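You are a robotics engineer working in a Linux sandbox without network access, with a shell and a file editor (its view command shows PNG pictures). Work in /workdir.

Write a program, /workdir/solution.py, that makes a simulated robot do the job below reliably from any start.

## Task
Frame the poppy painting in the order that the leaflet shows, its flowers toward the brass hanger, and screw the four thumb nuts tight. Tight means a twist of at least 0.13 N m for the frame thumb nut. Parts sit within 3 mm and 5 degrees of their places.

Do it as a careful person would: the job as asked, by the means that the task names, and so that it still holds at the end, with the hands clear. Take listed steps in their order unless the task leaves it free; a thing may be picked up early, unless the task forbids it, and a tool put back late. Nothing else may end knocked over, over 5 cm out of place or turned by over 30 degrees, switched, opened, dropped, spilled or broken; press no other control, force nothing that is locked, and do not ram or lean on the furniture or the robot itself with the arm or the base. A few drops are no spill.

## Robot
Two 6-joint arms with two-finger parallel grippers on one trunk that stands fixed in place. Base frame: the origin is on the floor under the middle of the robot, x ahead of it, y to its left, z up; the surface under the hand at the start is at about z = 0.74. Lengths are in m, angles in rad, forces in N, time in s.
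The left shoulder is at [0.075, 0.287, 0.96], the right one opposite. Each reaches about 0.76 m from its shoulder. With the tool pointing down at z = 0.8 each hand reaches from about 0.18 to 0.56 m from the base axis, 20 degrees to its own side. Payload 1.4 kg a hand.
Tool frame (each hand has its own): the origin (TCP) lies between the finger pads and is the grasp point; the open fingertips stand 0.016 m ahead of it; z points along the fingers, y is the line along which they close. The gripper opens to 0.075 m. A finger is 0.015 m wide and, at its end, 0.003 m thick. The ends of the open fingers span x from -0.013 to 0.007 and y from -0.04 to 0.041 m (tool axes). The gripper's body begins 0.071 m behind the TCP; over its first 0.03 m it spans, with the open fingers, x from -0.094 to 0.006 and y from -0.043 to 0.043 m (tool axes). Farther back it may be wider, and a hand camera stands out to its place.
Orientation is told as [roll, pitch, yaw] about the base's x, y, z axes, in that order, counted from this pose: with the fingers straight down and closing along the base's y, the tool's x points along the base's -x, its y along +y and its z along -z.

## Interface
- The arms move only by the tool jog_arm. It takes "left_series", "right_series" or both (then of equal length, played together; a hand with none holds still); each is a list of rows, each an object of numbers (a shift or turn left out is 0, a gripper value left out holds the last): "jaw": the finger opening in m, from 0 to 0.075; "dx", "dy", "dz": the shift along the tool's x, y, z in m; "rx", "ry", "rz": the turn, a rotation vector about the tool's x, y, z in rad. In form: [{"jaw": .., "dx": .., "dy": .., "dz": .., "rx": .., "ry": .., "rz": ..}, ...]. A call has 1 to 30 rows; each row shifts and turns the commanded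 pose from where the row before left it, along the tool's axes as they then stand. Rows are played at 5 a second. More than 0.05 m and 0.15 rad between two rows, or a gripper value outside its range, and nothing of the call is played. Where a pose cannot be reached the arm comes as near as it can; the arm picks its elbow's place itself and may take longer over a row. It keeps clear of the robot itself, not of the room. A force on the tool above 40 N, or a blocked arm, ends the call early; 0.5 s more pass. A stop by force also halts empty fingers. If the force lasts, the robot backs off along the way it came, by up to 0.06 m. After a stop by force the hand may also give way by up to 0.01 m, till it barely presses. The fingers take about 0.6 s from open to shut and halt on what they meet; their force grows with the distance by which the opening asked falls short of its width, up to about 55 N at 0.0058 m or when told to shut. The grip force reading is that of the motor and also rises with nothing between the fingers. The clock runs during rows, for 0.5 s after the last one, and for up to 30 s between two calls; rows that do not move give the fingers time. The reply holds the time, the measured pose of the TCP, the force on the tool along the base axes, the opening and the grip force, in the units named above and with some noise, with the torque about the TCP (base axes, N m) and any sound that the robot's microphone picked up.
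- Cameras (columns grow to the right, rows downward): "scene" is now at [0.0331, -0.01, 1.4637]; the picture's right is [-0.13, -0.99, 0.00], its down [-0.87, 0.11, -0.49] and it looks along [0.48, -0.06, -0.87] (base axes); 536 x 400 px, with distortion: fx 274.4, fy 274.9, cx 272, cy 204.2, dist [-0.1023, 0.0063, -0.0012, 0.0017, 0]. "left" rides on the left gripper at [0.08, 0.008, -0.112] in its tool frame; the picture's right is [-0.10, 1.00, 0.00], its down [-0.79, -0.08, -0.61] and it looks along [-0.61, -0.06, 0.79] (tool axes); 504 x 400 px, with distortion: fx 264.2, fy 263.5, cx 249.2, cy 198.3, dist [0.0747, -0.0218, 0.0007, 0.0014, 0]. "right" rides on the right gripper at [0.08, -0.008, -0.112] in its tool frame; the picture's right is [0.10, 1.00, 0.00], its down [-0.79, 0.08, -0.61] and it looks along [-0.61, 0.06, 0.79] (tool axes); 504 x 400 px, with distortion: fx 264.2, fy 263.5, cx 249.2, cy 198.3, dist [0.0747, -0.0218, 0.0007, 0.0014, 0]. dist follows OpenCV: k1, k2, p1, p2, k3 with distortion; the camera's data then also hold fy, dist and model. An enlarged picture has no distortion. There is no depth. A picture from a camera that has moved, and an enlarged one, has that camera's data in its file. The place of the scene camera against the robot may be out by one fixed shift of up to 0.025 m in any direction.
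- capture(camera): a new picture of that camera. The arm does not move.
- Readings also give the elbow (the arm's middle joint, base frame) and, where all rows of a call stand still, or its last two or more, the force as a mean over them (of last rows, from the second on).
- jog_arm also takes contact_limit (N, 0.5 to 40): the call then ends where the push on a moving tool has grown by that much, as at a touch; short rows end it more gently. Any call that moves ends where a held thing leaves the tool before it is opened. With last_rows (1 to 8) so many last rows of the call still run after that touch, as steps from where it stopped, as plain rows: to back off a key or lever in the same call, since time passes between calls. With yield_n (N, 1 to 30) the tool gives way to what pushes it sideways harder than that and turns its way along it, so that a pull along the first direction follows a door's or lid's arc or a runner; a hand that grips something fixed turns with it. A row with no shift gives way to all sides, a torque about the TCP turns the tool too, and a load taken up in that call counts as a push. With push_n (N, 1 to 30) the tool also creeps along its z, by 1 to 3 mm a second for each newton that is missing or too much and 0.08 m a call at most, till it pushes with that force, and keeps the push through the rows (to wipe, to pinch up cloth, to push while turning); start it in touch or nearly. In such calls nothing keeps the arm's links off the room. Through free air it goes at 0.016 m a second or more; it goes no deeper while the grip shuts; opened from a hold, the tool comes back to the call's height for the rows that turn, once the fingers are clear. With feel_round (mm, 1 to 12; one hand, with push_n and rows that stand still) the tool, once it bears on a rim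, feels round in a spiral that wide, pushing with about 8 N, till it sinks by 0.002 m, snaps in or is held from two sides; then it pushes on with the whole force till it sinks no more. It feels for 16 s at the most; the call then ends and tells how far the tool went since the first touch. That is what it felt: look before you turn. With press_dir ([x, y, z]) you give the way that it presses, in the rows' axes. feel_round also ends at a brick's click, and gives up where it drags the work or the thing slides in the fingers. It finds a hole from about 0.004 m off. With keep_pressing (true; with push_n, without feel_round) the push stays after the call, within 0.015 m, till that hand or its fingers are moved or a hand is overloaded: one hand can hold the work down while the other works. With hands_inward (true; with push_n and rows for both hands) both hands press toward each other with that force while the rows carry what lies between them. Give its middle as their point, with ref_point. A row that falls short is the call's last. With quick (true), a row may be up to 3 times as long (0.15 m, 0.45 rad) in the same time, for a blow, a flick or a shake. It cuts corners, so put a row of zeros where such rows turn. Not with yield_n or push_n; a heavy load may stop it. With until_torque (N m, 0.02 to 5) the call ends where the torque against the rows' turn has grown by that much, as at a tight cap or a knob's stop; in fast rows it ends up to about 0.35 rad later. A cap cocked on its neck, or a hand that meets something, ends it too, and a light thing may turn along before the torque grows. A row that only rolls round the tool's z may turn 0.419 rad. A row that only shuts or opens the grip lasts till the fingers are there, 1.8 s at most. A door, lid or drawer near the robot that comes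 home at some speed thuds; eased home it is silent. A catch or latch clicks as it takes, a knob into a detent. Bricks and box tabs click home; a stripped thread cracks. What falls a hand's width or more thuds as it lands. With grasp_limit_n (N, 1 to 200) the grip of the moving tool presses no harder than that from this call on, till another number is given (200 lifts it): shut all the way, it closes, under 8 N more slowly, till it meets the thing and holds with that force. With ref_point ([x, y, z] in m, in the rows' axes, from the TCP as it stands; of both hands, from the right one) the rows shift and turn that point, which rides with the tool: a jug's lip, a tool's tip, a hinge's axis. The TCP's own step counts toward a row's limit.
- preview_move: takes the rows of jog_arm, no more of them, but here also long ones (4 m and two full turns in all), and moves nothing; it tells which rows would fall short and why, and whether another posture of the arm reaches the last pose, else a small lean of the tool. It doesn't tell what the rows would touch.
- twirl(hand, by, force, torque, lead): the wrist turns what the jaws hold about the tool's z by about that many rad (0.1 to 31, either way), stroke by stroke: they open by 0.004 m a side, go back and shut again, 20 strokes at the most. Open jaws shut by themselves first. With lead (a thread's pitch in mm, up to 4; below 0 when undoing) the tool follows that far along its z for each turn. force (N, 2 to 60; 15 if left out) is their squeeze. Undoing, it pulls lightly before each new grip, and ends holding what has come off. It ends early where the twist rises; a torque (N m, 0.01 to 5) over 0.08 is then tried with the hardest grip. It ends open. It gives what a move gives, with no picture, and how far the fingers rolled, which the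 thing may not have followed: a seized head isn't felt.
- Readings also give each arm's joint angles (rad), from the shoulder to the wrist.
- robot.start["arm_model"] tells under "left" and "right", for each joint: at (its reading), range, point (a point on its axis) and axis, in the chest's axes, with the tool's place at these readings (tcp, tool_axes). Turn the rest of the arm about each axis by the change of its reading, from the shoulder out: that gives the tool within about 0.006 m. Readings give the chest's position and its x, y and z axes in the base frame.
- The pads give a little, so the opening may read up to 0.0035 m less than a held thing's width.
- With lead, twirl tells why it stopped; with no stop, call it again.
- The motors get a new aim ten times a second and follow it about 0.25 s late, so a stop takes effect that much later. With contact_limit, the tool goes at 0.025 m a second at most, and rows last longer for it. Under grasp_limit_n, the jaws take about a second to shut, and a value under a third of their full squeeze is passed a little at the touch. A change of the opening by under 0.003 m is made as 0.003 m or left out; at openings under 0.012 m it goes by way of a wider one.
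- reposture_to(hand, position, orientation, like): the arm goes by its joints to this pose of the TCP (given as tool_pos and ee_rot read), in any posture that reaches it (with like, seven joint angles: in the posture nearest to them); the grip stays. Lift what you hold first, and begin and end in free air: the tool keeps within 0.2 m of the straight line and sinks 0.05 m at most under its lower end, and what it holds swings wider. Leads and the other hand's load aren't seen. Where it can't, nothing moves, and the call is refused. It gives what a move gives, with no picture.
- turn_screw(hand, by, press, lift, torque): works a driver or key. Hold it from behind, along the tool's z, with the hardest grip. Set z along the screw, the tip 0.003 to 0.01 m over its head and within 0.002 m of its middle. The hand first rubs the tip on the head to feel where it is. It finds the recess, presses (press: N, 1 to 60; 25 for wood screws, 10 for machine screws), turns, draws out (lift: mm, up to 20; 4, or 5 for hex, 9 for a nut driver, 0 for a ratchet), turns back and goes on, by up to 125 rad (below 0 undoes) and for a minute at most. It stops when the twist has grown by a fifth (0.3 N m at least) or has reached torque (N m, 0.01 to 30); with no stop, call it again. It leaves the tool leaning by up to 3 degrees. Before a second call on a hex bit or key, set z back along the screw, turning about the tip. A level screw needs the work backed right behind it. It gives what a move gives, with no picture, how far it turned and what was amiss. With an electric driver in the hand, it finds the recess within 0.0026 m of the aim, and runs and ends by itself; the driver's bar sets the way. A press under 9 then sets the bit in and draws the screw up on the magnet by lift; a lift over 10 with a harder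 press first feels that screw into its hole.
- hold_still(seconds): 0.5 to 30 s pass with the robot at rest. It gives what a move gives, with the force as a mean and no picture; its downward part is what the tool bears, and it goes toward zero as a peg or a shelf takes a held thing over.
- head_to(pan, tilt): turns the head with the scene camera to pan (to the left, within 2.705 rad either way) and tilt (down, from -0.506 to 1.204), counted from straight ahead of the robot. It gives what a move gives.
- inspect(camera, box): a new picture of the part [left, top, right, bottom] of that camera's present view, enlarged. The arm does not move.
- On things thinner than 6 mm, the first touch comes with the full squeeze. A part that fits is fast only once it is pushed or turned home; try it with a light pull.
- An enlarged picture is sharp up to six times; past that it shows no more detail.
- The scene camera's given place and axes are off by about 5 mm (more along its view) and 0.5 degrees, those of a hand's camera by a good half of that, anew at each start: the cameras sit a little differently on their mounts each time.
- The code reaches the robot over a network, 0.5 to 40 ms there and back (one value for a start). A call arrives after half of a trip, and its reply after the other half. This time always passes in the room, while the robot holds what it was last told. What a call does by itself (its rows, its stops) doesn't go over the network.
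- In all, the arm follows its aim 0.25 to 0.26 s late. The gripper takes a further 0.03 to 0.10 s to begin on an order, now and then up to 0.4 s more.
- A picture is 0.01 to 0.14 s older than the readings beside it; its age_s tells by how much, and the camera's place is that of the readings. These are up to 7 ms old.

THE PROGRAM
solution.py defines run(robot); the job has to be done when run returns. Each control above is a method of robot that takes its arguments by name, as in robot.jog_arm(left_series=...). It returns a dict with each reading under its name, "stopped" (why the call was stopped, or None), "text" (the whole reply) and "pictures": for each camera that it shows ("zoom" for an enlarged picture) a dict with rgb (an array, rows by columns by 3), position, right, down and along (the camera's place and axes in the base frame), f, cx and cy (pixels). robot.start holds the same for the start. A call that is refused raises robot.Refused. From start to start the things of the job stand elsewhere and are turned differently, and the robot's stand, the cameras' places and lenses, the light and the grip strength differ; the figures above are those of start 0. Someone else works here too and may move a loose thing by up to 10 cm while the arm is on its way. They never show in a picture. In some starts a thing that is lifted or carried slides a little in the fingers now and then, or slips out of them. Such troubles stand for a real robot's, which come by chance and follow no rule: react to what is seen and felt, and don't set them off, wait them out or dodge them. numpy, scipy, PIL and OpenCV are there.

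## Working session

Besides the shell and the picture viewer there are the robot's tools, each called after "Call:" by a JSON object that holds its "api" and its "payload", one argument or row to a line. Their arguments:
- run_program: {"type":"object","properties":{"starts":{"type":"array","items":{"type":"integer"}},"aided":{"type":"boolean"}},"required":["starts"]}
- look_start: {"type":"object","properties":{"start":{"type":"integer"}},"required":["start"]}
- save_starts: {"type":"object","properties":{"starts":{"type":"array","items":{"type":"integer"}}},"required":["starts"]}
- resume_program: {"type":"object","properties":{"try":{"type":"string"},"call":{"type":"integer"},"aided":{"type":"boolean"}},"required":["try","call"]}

Start 0 reads:
clock: 0.0
left_tool_pos: [0.2589, 0.0811, 1.0241]
left_ee_rot: [-0.011, 0.003, -0.005]
left_contact_force: [0.3, 0.8, -0.4]
left_moment: [-0.01, 0.03, 0.02]
left_gripper_width: 0.0749
left_grip_force: 0.0
left_joint angles: [0.728, 0.222, 0.0, 1.403, 1.513, 1.56, 0.723]
left_elbow: [0.1181, 0.2479, 1.2179]
right_tool_pos: [0.3331, -0.2116, 0.9644]
right_ee_rot: [0.009, -0.002, 0.002]
right_contact_force: [-0.3, -0.4, -0.9]
right_moment: [0.01, -0.01, -0.03]
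right_gripper_width: 0.0749
right_grip_force: 0.1
right_joint angles: [0.267, 0.215, 0.0, 1.648, 1.274, 1.562, 0.265]
right_elbow: [0.134, -0.28, 1.218]
chest position: [-0.0001, -0.0, 0.9599]
chest axes: [[1.0, 0.0, 0.0], [0.0, 1.0, 0.0], [0.0, 0.0, 1.0]]
head pan, tilt: [-0.126, 1.061]
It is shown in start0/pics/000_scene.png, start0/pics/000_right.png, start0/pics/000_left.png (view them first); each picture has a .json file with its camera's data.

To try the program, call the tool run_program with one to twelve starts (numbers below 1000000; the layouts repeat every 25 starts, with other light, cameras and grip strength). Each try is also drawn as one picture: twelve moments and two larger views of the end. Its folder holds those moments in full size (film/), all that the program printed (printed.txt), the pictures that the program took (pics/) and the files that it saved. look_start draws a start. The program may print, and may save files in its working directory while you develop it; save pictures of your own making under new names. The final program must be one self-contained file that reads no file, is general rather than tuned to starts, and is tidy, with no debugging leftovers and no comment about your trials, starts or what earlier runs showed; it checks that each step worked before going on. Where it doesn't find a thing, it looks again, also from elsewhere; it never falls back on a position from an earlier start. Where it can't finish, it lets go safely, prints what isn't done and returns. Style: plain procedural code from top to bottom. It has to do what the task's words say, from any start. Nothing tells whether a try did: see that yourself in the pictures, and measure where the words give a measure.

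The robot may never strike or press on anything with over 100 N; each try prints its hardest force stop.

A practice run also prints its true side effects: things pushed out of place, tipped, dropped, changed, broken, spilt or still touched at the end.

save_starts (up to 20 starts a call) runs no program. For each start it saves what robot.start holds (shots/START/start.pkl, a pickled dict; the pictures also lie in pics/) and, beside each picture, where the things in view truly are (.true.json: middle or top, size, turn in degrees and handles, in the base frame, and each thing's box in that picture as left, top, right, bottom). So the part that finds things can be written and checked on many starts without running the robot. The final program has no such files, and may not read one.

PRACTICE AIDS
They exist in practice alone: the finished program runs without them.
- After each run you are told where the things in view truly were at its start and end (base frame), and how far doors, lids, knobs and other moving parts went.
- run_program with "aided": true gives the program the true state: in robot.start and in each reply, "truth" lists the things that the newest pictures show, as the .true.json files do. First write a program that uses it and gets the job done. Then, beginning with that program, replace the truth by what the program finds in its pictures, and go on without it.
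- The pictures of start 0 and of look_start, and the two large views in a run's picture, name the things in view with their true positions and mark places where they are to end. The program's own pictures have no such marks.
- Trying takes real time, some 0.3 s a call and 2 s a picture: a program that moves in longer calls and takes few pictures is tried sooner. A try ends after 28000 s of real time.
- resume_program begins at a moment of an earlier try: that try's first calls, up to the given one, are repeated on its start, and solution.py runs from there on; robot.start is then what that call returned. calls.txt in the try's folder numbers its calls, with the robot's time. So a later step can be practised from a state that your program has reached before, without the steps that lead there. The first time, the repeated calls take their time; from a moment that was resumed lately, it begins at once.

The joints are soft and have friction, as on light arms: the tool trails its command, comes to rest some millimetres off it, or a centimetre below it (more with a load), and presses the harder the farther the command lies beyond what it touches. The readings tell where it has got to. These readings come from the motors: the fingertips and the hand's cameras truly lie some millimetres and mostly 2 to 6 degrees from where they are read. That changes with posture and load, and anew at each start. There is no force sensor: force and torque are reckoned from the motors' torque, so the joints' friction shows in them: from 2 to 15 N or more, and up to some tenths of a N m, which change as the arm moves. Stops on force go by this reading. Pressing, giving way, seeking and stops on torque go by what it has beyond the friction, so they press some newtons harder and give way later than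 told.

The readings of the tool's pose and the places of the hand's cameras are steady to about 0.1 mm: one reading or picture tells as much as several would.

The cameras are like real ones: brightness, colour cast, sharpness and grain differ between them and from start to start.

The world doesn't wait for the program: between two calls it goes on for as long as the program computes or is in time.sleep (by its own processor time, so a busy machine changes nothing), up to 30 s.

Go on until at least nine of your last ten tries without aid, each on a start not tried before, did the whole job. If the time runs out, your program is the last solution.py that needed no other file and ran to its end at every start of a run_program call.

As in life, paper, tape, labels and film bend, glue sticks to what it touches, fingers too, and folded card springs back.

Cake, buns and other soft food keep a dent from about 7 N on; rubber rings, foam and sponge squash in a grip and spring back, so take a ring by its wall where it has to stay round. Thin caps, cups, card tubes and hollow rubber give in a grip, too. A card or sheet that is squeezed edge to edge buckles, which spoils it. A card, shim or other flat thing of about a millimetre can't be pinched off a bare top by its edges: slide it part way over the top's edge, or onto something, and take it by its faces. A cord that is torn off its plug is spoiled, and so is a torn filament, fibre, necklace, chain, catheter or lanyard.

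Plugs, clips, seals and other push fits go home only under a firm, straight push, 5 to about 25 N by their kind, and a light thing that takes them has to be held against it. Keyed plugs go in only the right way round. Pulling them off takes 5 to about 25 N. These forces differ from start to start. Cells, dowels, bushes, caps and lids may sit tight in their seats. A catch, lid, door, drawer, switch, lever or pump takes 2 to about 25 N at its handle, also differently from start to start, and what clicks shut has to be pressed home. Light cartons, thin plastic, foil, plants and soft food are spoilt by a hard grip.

```bash
cd /workdir; ls -laR . | head -50; cat start0/pics/*.json; nproc; free -g; python3 -c "import cv2, scipy, numpy; print(cv2.__version__, scipy.__version__, numpy.__version__)"
```

```text
.:
total 16
drwxr-xr-x  4 agent agent 4096 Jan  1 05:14 .
drwxr-xr-x 22 root  root  4096 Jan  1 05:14 ..
drwxr-xr-x  2 agent agent 4096 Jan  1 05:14 pics
drwxr-xr-x  3 agent agent 4096 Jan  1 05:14 start0

./pics:
total 8
drwxr-xr-x 2 agent agent 4096 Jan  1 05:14 .
drwxr-xr-x 4 agent agent 4096 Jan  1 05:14 ..

./start0:
total 12
drwxr-xr-x 3 agent agent 4096 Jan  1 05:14 .
drwxr-xr-x 4 agent agent 4096 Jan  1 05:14 ..
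drwxr-xr-x 2 agent agent 4096 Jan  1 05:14 pics

./start0/pics:
total 944
drwxr-xr-x 2 agent agent   4096 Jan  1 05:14 .
drwxr-xr-x 3 agent agent   4096 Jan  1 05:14 ..
-rw-r--r-- 1 agent agent    277 Jan  1  1970 000_left.json
-rw-r--r-- 1 agent agent 275438 Jan  1  1970 000_left.png
-rw-r--r-- 1 agent agent    277 Jan  1  1970 000_right.json
-rw-r--r-- 1 agent agent 309720 Jan  1  1970 000_right.png
-rw-r--r-- 1 agent agent    277 Jan  1  1970 000_scene.json
-rw-r--r-- 1 agent agent 353637 Jan  1  1970 000_scene.png
{"position": [0.1795, 0.0913, 1.1364], "right": [0.101, 0.9948, -0.0123], "down": [0.7891, -0.0726, 0.6099], "along": [0.6059, -0.0713, -0.7924], "f": 264.2, "cx": 249.2, "cy": 198.3, "fy": 263.5, "dist": [0.0747, -0.0218, 0.0007, 0.0014, 0], "model": "radial", "age_s": 0.121}{"position": [0.2534, -0.2201, 1.0752], "right": [-0.1012, 0.9949, 0.0078], "down": [0.7858, 0.0752, 0.6139], "along": [0.6102, 0.0682, -0.7893], "f": 264.2, "cx": 249.2, "cy": 198.3, "fy": 263.5, "dist": [0.0747, -0.0218, 0.0007, 0.0014, 0], "model": "radial", "age_s": 0.095}{"position": [0.0331, -0.01, 1.4637], "right": [-0.1254, -0.9921, 0.0], "down": [-0.8657, 0.1094, -0.4886], "along": [0.4847, -0.0612, -0.8725], "f": 274.4, "cx": 272.0, "cy": 204.2, "fy": 274.9, "dist": [-0.1023, 0.0063, -0.0012, 0.0017, 0], "model": "radial", "age_s": 0.103}2
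               total        used        free      shared  buff/cache   available
Mem:               3           0           3           0           0           3
Swap:              0           0           0
4.12.0 1.16.1 2.3.5
```

View /workdir/start0/pics/000_scene.png

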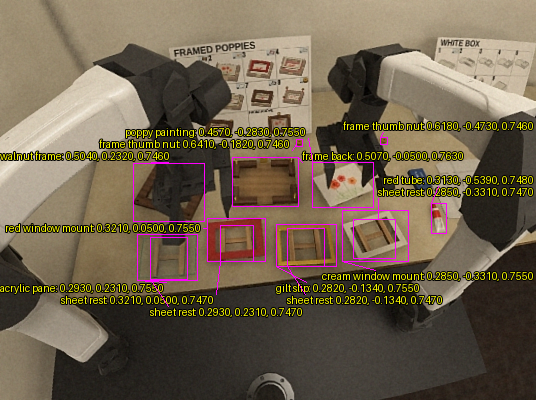

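View /workdir/start0/pics/000_right.png

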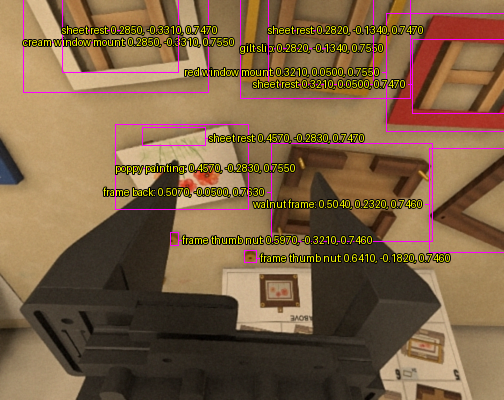

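View /workdir/start0/pics/000_left.png

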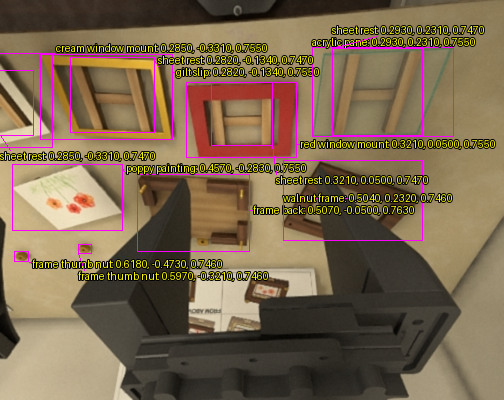

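Call:
{"api": "save_starts", "payload": {
  "starts": [0,1,2,3,4,5,6,7,8,9,10,11,12,13,14,15,16,17,18,19]
}}

```text
shots/0: start.pkl, pics/000_scene.true.json, pics/000_right.true.json, pics/000_left.true.json
shots/1: start.pkl, pics/000_scene.true.json, pics/000_right.true.json, pics/000_left.true.json
shots/2: start.pkl, pics/000_scene.true.json, pics/000_right.true.json, pics/000_left.true.json
shots/3: start.pkl, pics/000_scene.true.json, pics/000_right.true.json, pics/000_left.true.json
shots/4: start.pkl, pics/000_scene.true.json, pics/000_right.true.json, pics/000_left.true.json
shots/5: start.pkl, pics/000_scene.true.json, pics/000_right.true.json, pics/000_left.true.json
shots/6: start.pkl, pics/000_scene.true.json, pics/000_right.true.json, pics/000_left.true.json
shots/7: start.pkl, pics/000_scene.true.json, pics/000_right.true.json, pics/000_left.true.json
shots/8: start.pkl, pics/000_scene.true.json, pics/000_right.true.json, pics/000_left.true.json
shots/9: start.pkl, pics/000_scene.true.json, pics/000_right.true.json, pics/000_left.true.json
shots/10: start.pkl, pics/000_scene.true.json, pics/000_right.true.json, pics/000_left.true.json
shots/11: start.pkl, pics/000_scene.true.json, pics/000_right.true.json, pics/000_left.true.json
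shots/12: start.pkl, pics/000_scene.true.json, pics/000_right.true.json, pics/000_left.true.json
shots/13: start.pkl, pics/000_scene.true.json, pics/000_right.true.json, pics/000_left.true.json
shots/14: start.pkl, pics/000_scene.true.json, pics/000_right.true.json, pics/000_left.true.json
shots/15: start.pkl, pics/000_scene.true.json, pics/000_right.true.json, pics/000_left.true.json
shots/16: start.pkl, pics/000_scene.true.json, pics/000_right.true.json, pics/000_left.true.json
shots/17: start.pkl, pics/000_scene.true.json, pics/000_right.true.json, pics/000_left.true.json
shots/18: start.pkl, pics/000_scene.true.json, pics/000_right.true.json, pics/000_left.true.json
shots/19: start.pkl, pics/000_scene.true.json, pics/000_right.true.json, pics/000_left.true.json
```

Call:
{"api": "look_start", "payload": {
  "start": 1
}}

```text
clock: 0.0
left_tool_pos: [0.3193, 0.2319, 0.9995]
left_ee_rot: [-0.007, -0.002, 0.0]
left_contact_force: [0.2, 0.3, -0.2]
left_moment: [-0.05, -0.02, -0.04]
left_gripper_width: 0.075
left_grip_force: 0.1
left_joint angles: [0.218, 0.147, 0.0, 1.59, 1.401, 1.566, 0.216]
left_elbow: [0.117, 0.2868, 1.2211]
right_tool_pos: [0.2827, -0.432, 0.9562]
right_ee_rot: [-0.012, 0.004, -0.007]
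right_contact_force: [0.3, -0.3, 0.1]
right_moment: [-0.01, 0.02, 0.01]
right_gripper_width: 0.075
right_grip_force: 0.0
right_joint angles: [-0.454, 0.099, 0.0, 1.817, 1.223, 1.583, -0.447]
right_elbow: [0.1019, -0.32, 1.2229]
chest position: [0.0002, 0.0, 0.9599]
chest axes: [[1.0, 0.0, 0.0], [0.0, 1.0, 0.0], [0.0, 0.0, 1.0]]
head pan, tilt: [0.215, 1.154]
pictures: runs/002_start1/pics/000_scene.png, runs/002_start1/pics/000_right.png, runs/002_start1/pics/000_left.png
```

Call:
{"api": "save_starts", "payload": {
  "starts": [20,21,22,23,24,25,26,27,28,29]
}}

```text
shots/20: start.pkl, pics/000_scene.true.json, pics/000_right.true.json, pics/000_left.true.json
shots/21: start.pkl, pics/000_scene.true.json, pics/000_right.true.json, pics/000_left.true.json
shots/22: start.pkl, pics/000_scene.true.json, pics/000_right.true.json, pics/000_left.true.json
shots/23: start.pkl, pics/000_scene.true.json, pics/000_right.true.json, pics/000_left.true.json
shots/24: start.pkl, pics/000_scene.true.json, pics/000_right.true.json, pics/000_left.true.json
shots/25: start.pkl, pics/000_scene.true.json, pics/000_right.true.json, pics/000_left.true.json
shots/26: start.pkl, pics/000_scene.true.json, pics/000_right.true.json, pics/000_left.true.json
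shots/27: start.pkl, pics/000_scene.true.json, pics/000_right.true.json, pics/000_left.true.json
shots/28: start.pkl, pics/000_scene.true.json, pics/000_right.true.json, pics/000_left.true.json
shots/29: start.pkl, pics/000_scene.true.json, pics/000_right.true.json, pics/000_left.true.json
```

```bash
cd /workdir; ls -R shots/0; cat shots/0/pics/000_scene.true.json; echo; python3 -c "
import pickle
s=pickle.load(open('shots/0/start.pkl','rb'))
for k,v in s.items():
    if k=='pictures':
        for c,p in v.items(): print(c,{a:(b if a!='rgb' else b.shape) for a,b in p.items()})
    else: print(k,repr(v))
"
```

```text
shots/0:
pics
start.pkl

shots/0/pics:
000_left.json
000_left.png
000_left.true.json
000_right.json
000_right.png
000_right.true.json
000_scene.json
000_scene.png
000_scene.true.json
{"time_s": 0.0, "things": [{"name": "frame back", "centre": [0.507, -0.05, 0.763], "size": [0.192, 0.176, 0.045], "yaw": -95.0, "tilt": 0, "foot_top_z": [0.74, 0.785], "box": [232, 157, 298, 206]}, {"name": "poppy painting", "centre": [0.457, -0.283, 0.755], "size": [0.15, 0.11, 0.003], "yaw": -73.0, "tilt": 0, "foot_top_z": [0.754, 0.757], "box": [312, 162, 373, 207]}, {"name": "red window mount", "centre": [0.321, 0.05, 0.755], "size": [0.15, 0.11, 0.003], "yaw": -91.0, "tilt": 0, "foot_top_z": [0.754, 0.757], "box": [207, 218, 265, 261]}, {"name": "cream window mount", "centre": [0.285, -0.331, 0.755], "size": [0.15, 0.11, 0.003], "yaw": -80.0, "tilt": 0, "foot_top_z": [0.754, 0.757], "box": [342, 210, 408, 261]}, {"name": "gilt slip", "centre": [0.282, -0.134, 0.755], "size": [0.15, 0.11, 0.003], "yaw": -94.0, "tilt": 0, "foot_top_z": [0.754, 0.757], "box": [276, 224, 336, 266]}, {"name": "acrylic pane", "centre": [0.293, 0.231, 0.755], "size": [0.15, 0.11, 0.002], "yaw":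 -92.0, "tilt": 0, "foot_top_z": [0.754, 0.756], "box": [137, 234, 197, 280]}, {"name": "walnut frame", "centre": [0.504, 0.232, 0.746], "size": [0.192, 0.152, 0.012], "yaw": 67.0, "tilt": 0, "foot_top_z": [0.74, 0.752], "box": [133, 163, 204, 221]}, {"name": "frame thumb nut", "centre": [0.618, -0.473, 0.746], "size": [0.022, 0.022, 0.013], "yaw": -17.0, "tilt": 0, "foot_top_z": [0.74, 0.753], "box": [380, 137, 387, 144]}, {"name": "frame thumb nut", "centre": [0.641, -0.182, 0.746], "size": [0.022, 0.022, 0.013], "yaw": -132.0, "tilt": 0, "foot_top_z": [0.74, 0.753], "box": [296, 139, 302, 146]}, {"name": "frame thumb nut", "centre": [0.597, -0.321, 0.746], "size": [0.022, 0.022, 0.013], "yaw": -159.0, "tilt": 0, "foot_top_z": [0.74, 0.753]}, {"name": "sheet rest", "centre": [0.282, -0.134, 0.747], "size": [0.086, 0.106, 0.014], "yaw": -94.0, "tilt": 0, "foot_top_z": [0.74, 0.754], "box": [287, 228, 324, 266]}, {"name": "sheet rest", "centre": [0.285, -0.331, 0.747], "size": [0.086, 0.106, 0.014], "yaw": -80.0, "tilt": 0, "foot_top_z": [0.74, 0.754], "box": [353, 219, 395, 258]}, {"name": "sheet rest", "centre": [0.457, -0.283, 0.747], "size": [0.086, 0.106, 0.014], "yaw": -73.0, "tilt": 0, "foot_top_z": [0.74, 0.754]}, {"name": "sheet rest", "centre": [0.321, 0.05, 0.747], "size": [0.086, 0.106, 0.014], "yaw": -91.0, "tilt": 0, "foot_top_z": [0.74, 0.754], "box": [220, 225, 253, 261]}, {"name": "sheet rest", "centre": [0.293, 0.231, 0.747], "size": [0.086, 0.106, 0.014], "yaw": -92.0, "tilt": 0, "foot_top_z": [0.74, 0.754], "box": [150, 237, 187, 279]}, {"name": "red tube", "centre": [0.313, -0.539, 0.748], "size": [0.088, 0.028, 0.02], "yaw": -5.0, "tilt": 10, "foot_top_z": [0.733, 0.763], "box": [431, 203, 446, 233]}]}
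stopped None
text 'clock: 0.0\nleft_tool_pos: [0.2589, 0.0811, 1.0241]\nleft_ee_rot: [-0.011, 0.003, -0.005]\nleft_contact_force: [0.3, 0.8, -0.4]\nleft_moment: [-0.01, 0.03, 0.02]\nleft_gripper_width: 0.0749\nleft_grip_force: 0.0\nleft_joint angles: [0.728, 0.222, 0.0, 1.403, 1.513, 1.56, 0.723]\nleft_elbow: [0.1181, 0.2479, 1.2179]\nright_tool_pos: [0.3331, -0.2116, 0.9644]\nright_ee_rot: [0.009, -0.002, 0.002]\nright_contact_force: [-0.3, -0.4, -0.9]\nright_moment: [0.01, -0.01, -0.03]\nright_gripper_width: 0.0749\nright_grip_force: 0.1\nright_joint angles: [0.267, 0.215, 0.0, 1.648, 1.274, 1.562, 0.265]\nright_elbow: [0.134, -0.28, 1.218]\nchest position: [-0.0001, -0.0, 0.9599]\nchest axes: [[1.0, 0.0, 0.0], [0.0, 1.0, 0.0], [0.0, 0.0, 1.0]]\nhead pan, tilt: [-0.126, 1.061]'
clock 0.0
left_tool_pos [0.2589, 0.0811, 1.0241]
left_ee_rot [-0.011, 0.003, -0.005]
left_contact_force [0.3, 0.8, -0.4]
left_moment [-0.01, 0.03, 0.02]
left_gripper_width 0.0749
left_grip_force 0.0
left_joint angles [0.728, 0.222, 0.0, 1.403, 1.513, 1.56, 0.723]
left_elbow [0.1181, 0.2479, 1.2179]
right_tool_pos [0.3331, -0.2116, 0.9644]
right_ee_rot [0.009, -0.002, 0.002]
right_contact_force [-0.3, -0.4, -0.9]
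right_moment [0.01, -0.01, -0.03]
right_gripper_width 0.0749
right_grip_force 0.1
right_joint angles [0.267, 0.215, 0.0, 1.648, 1.274, 1.562, 0.265]
right_elbow [0.134, -0.28, 1.218]
chest position [-0.0001, -0.0, 0.9599]
chest axes [[1.0, 0.0, 0.0], [0.0, 1.0, 0.0], [0.0, 0.0, 1.0]]
head pan, tilt [-0.126, 1.061]
scene {'position': array([ 0.0331, -0.01  ,  1.4637]), 'right': array([-0.1254, -0.9921,  0.    ]), 'down': array([-0.8657,  0.1094, -0.4886]), 'along': array([ 0.4847, -0.0612, -0.8725]), 'f': 274.4, 'cx': 272.0, 'cy': 204.2, 'fy': 274.9, 'dist': array([-0.1023,  0.0063, -0.0012,  0.0017,  0.    ]), 'model': 'radial', 'age_s': 0.103, 'rgb': (400, 536, 3)}
right {'position': array([ 0.2534, -0.2201,  1.0752]), 'right': array([-0.1012,  0.9949,  0.0078]), 'down': array([0.7858, 0.0752, 0.6139]), 'along': array([ 0.6102,  0.0682, -0.7893]), 'f': 264.2, 'cx': 249.2, 'cy': 198.3, 'fy': 263.5, 'dist': array([ 0.0747, -0.0218,  0.0007,  0.0014,  0.    ]), 'model': 'radial', 'age_s': 0.095, 'rgb': (400, 504, 3)}
left {'position': array([0.1795, 0.0913, 1.1364]), 'right': array([ 0.101 ,  0.9948, -0.0123]), 'down': array([ 0.7891, -0.0726,  0.6099]), 'along': array([ 0.6059, -0.0713, -0.7924]), 'f': 264.2, 'cx': 249.2, 'cy': 198.3, 'fy': 263.5, 'dist': array([ 0.0747, -0.0218,  0.0007,  0.0014,  0.    ]), 'model': 'radial', 'age_s': 0.121, 'rgb': (400, 504, 3)}
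arm_model {'left': {'at': [0.72798, 0.22218, 0.0, 1.40255, 1.5125, 1.56015, 0.72292], 'range': [[-2.58309, 3.01942], [-1.53589, 2.05949], [0.0, 0.0], [0.03491, 3.05433], [-1.53589, 1.53589], [0.03491, 3.10669], [-2.05949, 2.05949]], 'point': [[0.06, 0.3, -0.0409], [0.0749, 0.2867, 0.0], [0.0749, 0.2867, 0.0], [0.1183, 0.248, 0.2575], [0.3034, 0.083, 0.3042], [0.3331, 0.0566, 0.2304], [0.3035, 0.0825, 0.1949]], 'axis': [[0.0, 0.0, -1.0], [0.6654, 0.7465, 0.0], [0.0, 0.0, 0.0], [0.6654, 0.7465, 0.0], [0.6654, 0.7465, 0.0], [0.7465, -0.6654, 0.0044], [0.0038, 0.0109, 0.9999]], 'slides': [False, False, False, False, False, False, False], 'tcp': [0.259, 0.0812, 0.0641], 'tool_axes': [[-1.0, 0.0051, 0.0038], [0.005, 0.9999, -0.011], [-0.0038, -0.0109, -0.9999]]}, 'right': {'at': [0.26773, 0.21485, 0.0, 1.64846, 1.27461, 1.56242, 0.26564], 'range': [[-2.58309, 3.01942], [-1.53589, 2.05949], [0.0, 0.0], [0.03491, 3.05433], [-1.53589, 1.53589], [0.03491, 3.10669], [-2.05949, 2.05949]], 'point': [[0.06, -0.3, -0.0409], [0.0793, -0.2947, 0.0], [0.0793, -0.2947, 0.0], [0.1336, -0.2798, 0.2579], [0.3765, -0.2131, 0.2447], [0.4149, -0.2026, 0.1709], [0.3768, -0.2128, 0.1354]], 'axis': [[0.0, 0.0, 1.0], [-0.2646, 0.9644, 0.0], [0.0, 0.0, 0.0], [-0.2646, 0.9644, 0.0], [-0.2646, 0.9644, 0.0], [-0.9644, -0.2646, -0.0036], [0.0013, 0.009, -1.0]], 'slides': [False, False, False, False, False, False, False], 'tcp': [0.333, -0.2117, 0.0044], 'tool_axes': [[-1.0, -0.0022, -0.0013], [-0.0022, 1.0, 0.009], [0.0013, 0.009, -1.0]]}}
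```

View /workdir/runs/002_start1/pics/000_scene.png

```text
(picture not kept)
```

```bash
cd /workdir; python3 -c "
import cv2, numpy as np
for g in range(3):
    ims=[cv2.imread(f'shots/{i}/pics/000_scene.png') for i in range(g*9,g*9+9)]
    for k,im in enumerate(ims): cv2.putText(im,str(g*9+k),(5,25),0,0.9,(0,255,255),2)
    cv2.imwrite(f'/tmp/m{g}.png',np.vstack([np.hstack(ims[r*3:r*3+3]) for r in range(3)]))
"
python3 - <<'E'
import json,glob
for i in range(30):
    th={}
    for c in ['scene','left','right']:
        for t in json.load(open(f'/workdir/shots/{i}/pics/000_{c}.true.json'))['things']:
            th[(t['name'],tuple(t['centre']))]=t
    print(i,'; '.join(f"{t['name'].replace('frame thumb ','').replace(' window mount','')} {t['centre'][0]:.2f},{t['centre'][1]:.2f}"+(f",{t['yaw']:.0f}" if 'nut' not in t['name'] else '') for k,t in sorted(th.items()) if 'rest' not in t['name'] and 'white box' not in t['name']), [t['foot_top_z'] for t in th.values() if t['name']=='frame back'])
E
```

```text
0 acrylic pane 0.29,0.23,-92; cream 0.28,-0.33,-80; frame back 0.51,-0.05,-95; nut 0.60,-0.32; nut 0.62,-0.47; nut 0.64,-0.18; gilt slip 0.28,-0.13,-94; poppy painting 0.46,-0.28,-73; red tube 0.31,-0.54,-5; red 0.32,0.05,-91; walnut frame 0.50,0.23 [[0.74, 0.785]]
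1 acrylic pane 0.28,0.38,-89; blue tin 0.40,-0.43,2; cream 0.23,-0.21,-84; frame back 0.43,0.13,-96; nut 0.32,-0.18; nut 0.38,-0.32; nut 0.45,-0.02; nut 0.55,-0.23; gilt slip 0.25,-0.02,-91; poppy painting 0.44,-0.13,-88; red tube 0.26,-0.44,-5; red 0.24,0.16,-78; walnut frame 0.48,0.39 [[0.74, 0.785]]
2 acrylic pane 0.31,0.22,-71; cream 0.32,-0.36,-97; frame back 0.48,-0.04,86; nut 0.22,-0.29; nut 0.45,-0.49; nut 0.57,-0.40; nut 0.60,-0.23; gilt slip 0.28,-0.18,-87; poppy painting 0.47,-0.28,-102; red 0.28,0.03,-96; walnut frame 0.50,0.20 [[0.74, 0.785]]
3 acrylic pane 0.32,0.41,-67; cream 0.33,-0.19,-93; frame back 0.51,0.08,-136; nut 0.33,-0.31; nut 0.48,-0.30; nut 0.55,-0.34; nut 0.62,-0.17; gilt slip 0.30,0.00,-85; poppy painting 0.51,-0.16,-116; red tube 0.31,-0.44,-5; red 0.31,0.20,-90; walnut frame 0.61,0.35 [[0.74, 0.785]]
4 acrylic pane 0.35,0.37,-88; cream 0.34,-0.21,-79; frame back 0.54,0.13,-91; nut 0.34,-0.34; nut 0.57,-0.30; nut 0.59,-0.06; nut 0.64,-0.07; gilt slip 0.35,-0.00,-100; poppy painting 0.52,-0.19,-80; red tube 0.36,-0.44,-5; red 0.35,0.19,-77; walnut frame 0.55,0.34 [[0.74, 0.785]]
5 acrylic pane 0.34,0.35,-89; cream 0.34,-0.22,-89; frame back 0.52,0.10,-96; nut 0.49,-0.38; nut 0.53,-0.30; nut 0.60,-0.04; nut 0.61,-0.25; gilt slip 0.34,-0.03,-89; poppy painting 0.49,-0.17,-89; red tube 0.36,-0.44,-5; red 0.33,0.16,-98; walnut frame 0.55,0.38 [[0.74, 0.785]]
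6 acrylic pane 0.40,0.28,-96; cream 0.39,-0.32,-83; frame back 0.59,-0.06,-91; nut 0.46,-0.44; nut 0.49,-0.27; nut 0.51,-0.46; nut 0.68,-0.24; gilt slip 0.41,-0.10,-89; poppy painting 0.59,-0.26,-91; red 0.37,0.06,-91; walnut frame 0.58,0.27 [[0.74, 0.785]]
7 acrylic pane 0.43,0.35,-92; cream 0.40,-0.26,-90; frame back 0.61,0.09,78; nut 0.32,-0.29; nut 0.52,-0.25; nut 0.56,-0.42; nut 0.75,-0.30; gilt slip 0.39,-0.06,-100; poppy painting 0.65,-0.16,-88; red tube 0.41,-0.49,-5; red 0.43,0.12,-89; walnut frame 0.64,0.35 [[0.74, 0.785]]
8 acrylic pane 0.37,0.31,-83; cream 0.35,-0.29,-92; frame back 0.54,-0.03,-101; nut 0.44,-0.23; nut 0.45,-0.46; nut 0.53,-0.45; nut 0.71,-0.31; gilt slip 0.35,-0.11,-84; poppy painting 0.56,-0.26,-119; red 0.34,0.10,-103; walnut frame 0.58,0.27 [[0.74, 0.785]]
9 acrylic pane 0.28,0.41,-112; cream 0.23,-0.24,-91; frame back 0.45,0.11,-98; nut 0.35,-0.31; nut 0.52,-0.09; nut 0.54,-0.27; nut 0.58,-0.38; gilt slip 0.24,-0.03,-89; poppy painting 0.41,-0.14,-111; red 0.24,0.19,-79; walnut frame 0.51,0.42 [[0.74, 0.785]]
10 acrylic pane 0.36,0.27,-96; cream 0.35,-0.31,-91; frame back 0.57,-0.03,162; nut 0.46,-0.25; nut 0.51,-0.40; nut 0.56,-0.40; nut 0.66,-0.18; gilt slip 0.34,-0.11,-90; poppy painting 0.55,-0.26,-90; red 0.34,0.06,-89; walnut frame 0.57,0.25 [[0.74, 0.785]]
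11 acrylic pane 0.41,0.23,-89; cream 0.39,-0.37,-89; frame back 0.59,-0.02,172; nut 0.50,-0.37; nut 0.51,-0.44; nut 0.57,-0.20; nut 0.71,-0.53; gilt slip 0.40,-0.18,-85; poppy painting 0.59,-0.31,-96; red 0.41,0.05,-91; walnut frame 0.59,0.28 [[0.74, 0.785]]
12 acrylic pane 0.32,0.39,-77; cream 0.36,-0.20,-101; frame back 0.55,0.06,-84; nut 0.39,-0.34; nut 0.55,-0.32; nut 0.66,-0.36; nut 0.73,-0.25; gilt slip 0.31,-0.01,-85; poppy painting 0.59,-0.15,-96; red tube 0.31,-0.44,-5; red 0.33,0.16,-91; walnut frame 0.52,0.32 [[0.74, 0.785]]
13 acrylic pane 0.33,0.29,-82; cream 0.28,-0.35,-90; frame back 0.50,-0.03,-89; nut 0.39,-0.28; nut 0.56,-0.39; nut 0.64,-0.36; nut 0.68,-0.29; gilt slip 0.29,-0.13,-83; poppy painting 0.48,-0.25,-88; red tube 0.31,-0.54,-5; red 0.30,0.06,-92; walnut frame 0.55,0.21 [[0.74, 0.785]]
14 acrylic pane 0.34,0.29,-92; cream 0.36,-0.31,-91; frame back 0.52,-0.05,-92; nut 0.27,-0.35; nut 0.27,-0.17; nut 0.56,-0.40; nut 0.69,-0.41; gilt slip 0.35,-0.12,-90; poppy painting 0.51,-0.28,-102; red tube 0.36,-0.54,-5; red 0.34,0.07,-92; walnut frame 0.60,0.21 [[0.74, 0.785]]
15 acrylic pane 0.40,0.35,-96; cream 0.39,-0.21,-90; frame back 0.60,0.09,-163; nut 0.48,-0.22; nut 0.50,-0.27; nut 0.55,-0.29; nut 0.57,-0.36; gilt slip 0.39,-0.04,-92; poppy painting 0.61,-0.15,-95; red tube 0.41,-0.44,-5; red 0.40,0.15,-93; walnut frame 0.58,0.34 [[0.74, 0.785]]
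16 acrylic pane 0.30,0.24,-84; cream 0.29,-0.37,-83; frame back 0.51,-0.02,-18; nut 0.41,-0.31; nut 0.41,-0.42; nut 0.45,-0.47; nut 0.47,-0.52; gilt slip 0.31,-0.18,-86; poppy painting 0.51,-0.30,-97; red 0.27,-0.00,-90; walnut frame 0.57,0.28 [[0.74, 0.785]]
17 acrylic pane 0.29,0.38,-87; cream 0.27,-0.24,-93; frame back 0.51,0.12,-72; nut 0.27,-0.12; nut 0.41,-0.35; nut 0.58,-0.04; nut 0.66,-0.28; gilt slip 0.32,0.00,-92; poppy painting 0.48,-0.14,-90; red 0.30,0.18,-97; walnut frame 0.52,0.40 [[0.74, 0.785]]
18 acrylic pane 0.30,0.28,-116; cream 0.29,-0.34,-97; frame back 0.48,-0.04,-93; nut 0.43,-0.18; nut 0.49,-0.44; nut 0.55,-0.43; nut 0.62,-0.26; gilt slip 0.29,-0.14,-86; poppy painting 0.53,-0.29,-88; red tube 0.31,-0.54,-5; red 0.28,0.06,-91; walnut frame 0.52,0.29 [[0.74, 0.785]]
19 acrylic pane 0.34,0.36,-90; cream 0.39,-0.21,-95; frame back 0.54,0.08,112; nut 0.28,-0.22; nut 0.42,-0.36; nut 0.57,-0.35; nut 0.77,-0.29; gilt slip 0.34,-0.03,-90; poppy painting 0.55,-0.17,-58; red tube 0.36,-0.44,-5; red 0.32,0.19,-90; walnut frame 0.57,0.38 [[0.74, 0.785]]
20 acrylic pane 0.44,0.34,-83; cream 0.34,-0.21,-96; frame back 0.52,0.09,-92; nut 0.46,-0.10; nut 0.53,-0.33; nut 0.54,-0.24; nut 0.60,-0.29; gilt slip 0.34,-0.02,-92; poppy painting 0.59,-0.11,-99; red 0.33,0.16,-89; walnut frame 0.67,0.38 [[0.74, 0.785]]
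21 acrylic pane 0.27,0.29,-95; cream 0.24,-0.28,-85; frame back 0.43,0.02,-89; nut 0.33,-0.42; nut 0.44,-0.34; nut 0.57,-0.05; nut 0.65,-0.28; gilt slip 0.24,-0.07,-81; poppy painting 0.41,-0.19,-103; red 0.25,0.12,-92; walnut frame 0.47,0.31 [[0.74, 0.785]]
22 acrylic pane 0.27,0.22,-90; cream 0.29,-0.36,-101; frame back 0.48,-0.05,-98; nut 0.41,-0.45; nut 0.42,-0.50; nut 0.44,-0.23; nut 0.48,-0.51; gilt slip 0.28,-0.17,-87; poppy painting 0.55,-0.30,-110; red 0.28,0.00,-89; walnut frame 0.51,0.23 [[0.74, 0.785]]
23 acrylic pane 0.24,0.40,-94; cream 0.23,-0.19,-93; frame back 0.46,0.14,65; nut 0.42,-0.24; nut 0.48,-0.23; nut 0.55,-0.05; nut 0.56,-0.17; gilt slip 0.25,-0.01,-81; poppy painting 0.42,-0.09,-80; red 0.24,0.20,-88; walnut frame 0.45,0.46 [[0.74, 0.785]]
24 acrylic pane 0.28,0.23,-88; cream 0.33,-0.32,-94; frame back 0.49,-0.02,-89; nut 0.44,-0.40; nut 0.53,-0.40; nut 0.57,-0.17; nut 0.63,-0.00; gilt slip 0.30,-0.12,-76; poppy painting 0.52,-0.28,-91; red 0.33,0.06,-88; walnut frame 0.54,0.26 [[0.74, 0.785]]
25 acrylic pane 0.29,0.23,-92; cream 0.28,-0.33,-80; frame back 0.51,-0.05,-95; nut 0.60,-0.32; nut 0.62,-0.47; nut 0.64,-0.18; nut 0.72,-0.36; gilt slip 0.28,-0.13,-94; poppy painting 0.46,-0.28,-73; red tube 0.31,-0.54,-5; red 0.32,0.05,-91; walnut frame 0.50,0.23 [[0.74, 0.785]]
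26 acrylic pane 0.28,0.38,-89; cream 0.23,-0.21,-84; frame back 0.43,0.13,-96; nut 0.32,-0.18; nut 0.38,-0.32; nut 0.45,-0.02; nut 0.55,-0.23; gilt slip 0.25,-0.02,-91; poppy painting 0.44,-0.13,-88; red 0.24,0.16,-78; walnut frame 0.48,0.39 [[0.74, 0.785]]
27 acrylic pane 0.31,0.22,-71; cream 0.32,-0.36,-97; frame back 0.48,-0.04,86; nut 0.22,-0.29; nut 0.45,-0.49; nut 0.57,-0.40; nut 0.60,-0.23; gilt slip 0.28,-0.18,-87; poppy painting 0.47,-0.28,-102; red 0.28,0.03,-96; walnut frame 0.50,0.20 [[0.74, 0.785]]
28 acrylic pane 0.32,0.41,-67; cream 0.33,-0.19,-93; frame back 0.51,0.08,-136; nut 0.33,-0.31; nut 0.48,-0.30; nut 0.55,-0.34; nut 0.62,-0.17; gilt slip 0.30,0.00,-85; poppy painting 0.51,-0.16,-116; red 0.31,0.20,-90; walnut frame 0.61,0.35 [[0.74, 0.785]]
29 acrylic pane 0.35,0.37,-88; cream 0.34,-0.21,-79; frame back 0.54,0.13,-91; nut 0.34,-0.34; nut 0.57,-0.30; nut 0.59,-0.06; nut 0.64,-0.07; gilt slip 0.35,-0.00,-100; poppy painting 0.52,-0.19,-80; red tube 0.36,-0.44,-5; red 0.35,0.19,-77; walnut frame 0.55,0.34 [[0.74, 0.785]]
```

View /tmp/m0.png

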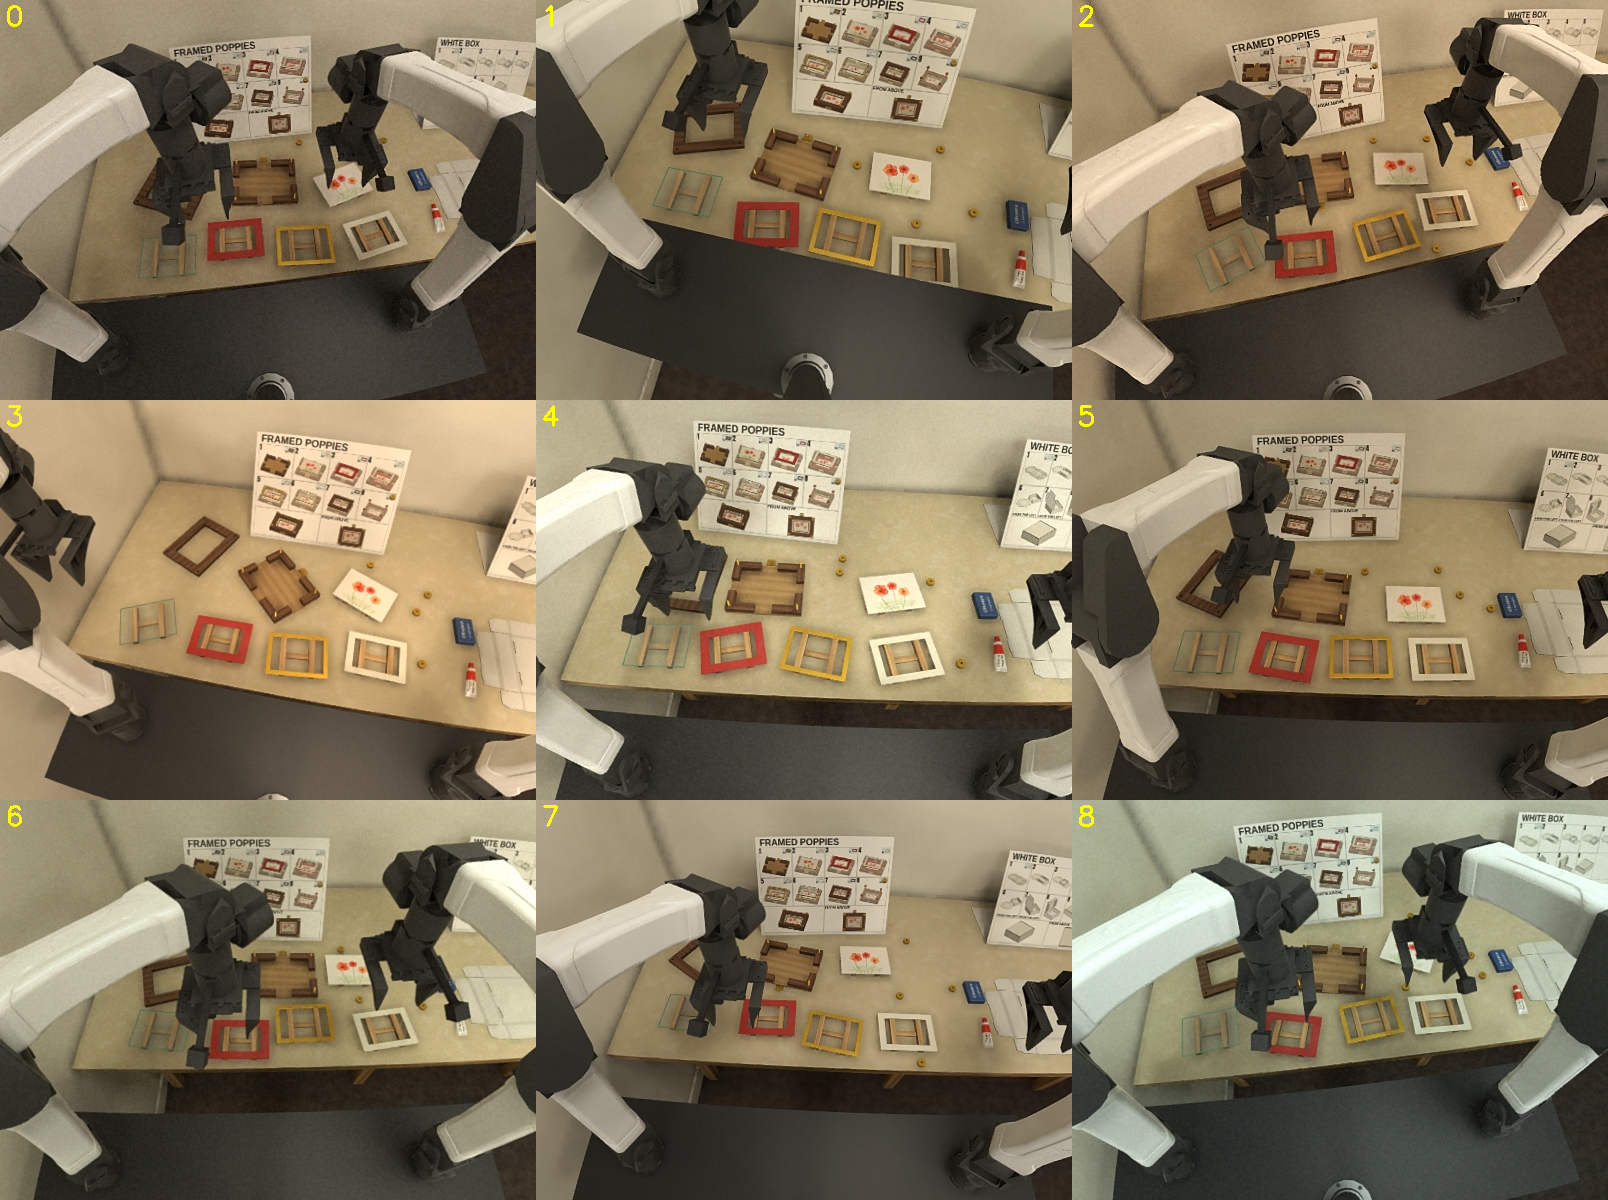

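```bash
cd /workdir; cat > solution.py <<'E'
import numpy as np, cv2
def run(robot):
    def z(n,box,cam='scene'):
        r=robot.inspect(camera=cam,box=box)
        p=r['pictures']['zoom']
        print(n,{k:(v if k!='rgb' else v.shape) for k,v in p.items()})
        print(r['text'])
        cv2.imwrite(n+'.png',p['rgb'][:,:,::-1])
    z('leaf',[150,15,325,150])
    z('leaf1',[155,35,245,102])
    z('leaf2',[230,40,320,107])
    z('leaf3',[160,85,310,150])
    z('back',[180,150,280,225])
    z('cream',[325,220,420,290])
    z('red',[155,210,250,280])
    z('gilt',[235,215,330,285])
    z('paint',[310,160,410,235])
    z('pane',[75,215,165,280])
E
```

```text
(no output)
```

Call:
{"api": "run_program", "payload": {
  "starts": [4],
  "aided": true
}}

```text
start 4: the program ran to its end; ended at 0 s after 10 calls; force stops 0; side effects: none; picture: runs/004_start4/film.png
truly, at the start (base frame, m): frame back middle [0.539, 0.132, 0.763], turned -91.0 degrees; poppy painting middle [0.524, -0.191, 0.755], turned -80.0 degrees; red window mount middle [0.353, 0.194, 0.755], turned -77.0 degrees; cream window mount middle [0.345, -0.209, 0.755], turned -79.0 degrees; gilt slip middle [0.348, -0.003, 0.755], turned -100.0 degrees; acrylic pane middle [0.349, 0.374, 0.755], turned -88.0 degrees; walnut frame middle [0.55, 0.343, 0.746], turned 174.0 degrees; frame thumb nut middle [0.335, -0.338, 0.746], turned 70.0 degrees; frame thumb nut middle [0.588, -0.058, 0.746], turned -7.0 degrees; frame thumb nut middle [0.567, -0.301, 0.746], turned 91.0 degrees; frame thumb nut middle [0.636, -0.067, 0.746], turned -155.0 degrees; sheet rest middle [0.353, 0.194, 0.747], turned -77.0 degrees; red tube middle [0.363, -0.439, 0.748], turned -5.0 degrees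; white box right front ear middle [0.328, -0.551, 0.741], turned to -0.0 degrees (shut 90.0, open 0.0); sheet rest middle [0.349, 0.374, 0.747], turned -88.0 degrees; white box inner wall middle [0.433, -0.5, 0.741], turned to -0.0 degrees (shut 90.0, open 0.0)
truly, at the end (base frame, m): frame back middle [0.539, 0.132, 0.763], turned -91.0 degrees; poppy painting middle [0.524, -0.191, 0.755], turned -80.0 degrees; red window mount middle [0.353, 0.194, 0.755], turned -77.0 degrees; cream window mount middle [0.345, -0.209, 0.755], turned -79.0 degrees; gilt slip middle [0.348, -0.003, 0.755], turned -100.0 degrees; acrylic pane middle [0.349, 0.374, 0.755], turned -88.0 degrees; walnut frame middle [0.55, 0.343, 0.746], turned 174.0 degrees; frame thumb nut middle [0.335, -0.338, 0.746], turned 70.0 degrees; frame thumb nut middle [0.588, -0.058, 0.746], turned -7.0 degrees; frame thumb nut middle [0.567, -0.301, 0.746], turned 91.0 degrees; frame thumb nut middle [0.636, -0.067, 0.746], turned -155.0 degrees; sheet rest middle [0.353, 0.194, 0.747], turned -77.0 degrees; red tube middle [0.363, -0.439, 0.748], turned -5.0 degrees; white box right front ear middle [0.328, -0.551, 0.741], turned to -0.0 degrees (shut 90.0, open 0.0); sheet rest middle [0.349, 0.374, 0.747], turned -88.0 degrees; white box inner wall middle [0.433, -0.5, 0.741], turned to -0.0 degrees (shut 90.0, open 0.0)
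truly, parts that move: white box right front ear turns from 90 (shut) to 0 (open) degrees: -0 at the start, -0 to -0 on the way, -0 at the end; white box inner wall turns from 90 (shut) to 0 (open) degrees: -0 at the start, -0 to -0 on the way, -0 at the end
 has an f, cx and cy of its own
leaf2 {'position': array([0.0383, 0.004 , 1.4681]), 'right': array([ 0.0484, -0.9988,  0.    ]), 'down': array([-0.8448, -0.0409, -0.5335]), 'along': array([ 0.5329,  0.0258, -0.8458]), 'f': 1834.3, 'cx': 251.5, 'cy': 943.7, 'age_s': 0.023, 'rgb': (396, 536, 3)}
5.60 times; it has an f, cx and cy of its own
leaf3 {'position': array([0.0383, 0.004 , 1.4681]), 'right': array([ 0.0483, -0.9988,  0.    ]), 'down': array([-0.8448, -0.0409, -0.5335]), 'along': array([ 0.5329,  0.0258, -0.8458]), 'f': 1142.1, 'cx': 401.9, 'cy': 505.5, 'age_s': 0.043, 'rgb': (396, 536, 3)}
3.49 times; it has an f, cx and cy of its own
back {'position': array([0.0383, 0.004 , 1.4681]), 'right': array([ 0.0483, -0.9988,  0.    ]), 'down': array([-0.8448, -0.0409, -0.5335]), 'along': array([ 0.5329,  0.0258, -0.8458]), 'f': 1709.4, 'cx': 490.1, 'cy': 285.8, 'age_s': 0.03, 'rgb': (396, 536, 3)}
5.22 times; it has an f, cx and cy of its own
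cream {'position': array([0.0383, 0.0041, 1.4681]), 'right': array([ 0.0483, -0.9988,  0.    ]), 'down': array([-0.8448, -0.0409, -0.5335]), 'along': array([ 0.5329,  0.0258, -0.8458]), 'f': 1772.7, 'cx': -287.7, 'cy': -84.2, 'age_s': 0.05, 'rgb': (396, 536, 3)}
5.41 times; it has an f, cx and cy of its own
red {'position': array([0.0383, 0.0041, 1.4681]), 'right': array([ 0.0483, -0.9988,  0.    ]), 'down': array([-0.8448, -0.0409, -0.5335]), 'along': array([ 0.5329,  0.0258, -0.8458]), 'f': 1797.0, 'cx': 656.5, 'cy': -30.7, 'age_s': 0.046, 'rgb': (396, 536, 3)}
5.49 times; it has an f, cx and cy of its own
gilt {'position': array([0.0383, 0.0041, 1.4681]), 'right': array([ 0.0483, -0.9988,  0.    ]), 'down': array([-0.8448, -0.0409, -0.5335]), 'along': array([ 0.5329,  0.0258, -0.8458]), 'f': 1831.0, 'cx': 208.9, 'cy': -60.4, 'age_s': 0.023, 'rgb': (396, 536, 3)}
5.59 times; it has an f, cx and cy of its own
paint {'position': array([0.0383, 0.0041, 1.4681]), 'right': array([ 0.0483, -0.9988,  0.    ]), 'down': array([-0.8448, -0.0409, -0.5335]), 'along': array([ 0.5329,  0.0258, -0.8458]), 'f': 1696.5, 'cx': -194.6, 'cy': 232.6, 'age_s': 0.019, 'rgb': (396, 536, 3)}
5.18 times; it has an f, cx and cy of its own
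pane {'position': array([0.0383, 0.004 , 1.4681]), 'right': array([ 0.0483, -0.9988,  0.    ]), 'down': array([-0.8448, -0.0409, -0.5335]), 'along': array([ 0.5329,  0.0258, -0.8458]), 'f': 1774.4, 'cx': 1123.2, 'cy': -48.0, 'age_s': 0.039, 'rgb': (396, 536, 3)}
5.42 times; it has an f, cx and cy of its own
```

```bash
cd /workdir/runs/004_start4; ls . pics; python3 -c "
import cv2, numpy as np
ims=[cv2.imread(n+'.png') for n in ['leaf1','leaf2','leaf3','back']]
cv2.imwrite('/tmp/a.png',cv2.resize(np.vstack([np.hstack(ims[:2]),np.hstack(ims[2:])]),None,fx=1.4,fy=1.4,interpolation=cv2.INTER_CUBIC))
ims=[cv2.imread(n+'.png') for n in ['cream','red','gilt','paint','pane','leaf']]
ims=[cv2.resize(i,(536,396)) for i in ims]
cv2.imwrite('/tmp/b.png',np.vstack([np.hstack(ims[:3]),np.hstack(ims[3:])]))
"
```

```text
.:
back.png
calls.txt
cream.png
film
film.png
gilt.png
leaf.png
leaf1.png
leaf2.png
leaf3.png
paint.png
pane.png
pics
printed.txt
red.png
solution.py

pics:
000_left.json
000_left.png
000_right.json
000_right.png
000_scene.json
000_scene.png
001_zoom.json
001_zoom.png
002_zoom.json
002_zoom.png
003_zoom.json
003_zoom.png
004_zoom.json
004_zoom.png
005_zoom.json
005_zoom.png
006_zoom.json
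006_zoom.png
007_zoom.json
007_zoom.png
008_zoom.json
008_zoom.png
009_zoom.json
009_zoom.png
010_zoom.json
010_zoom.png
```

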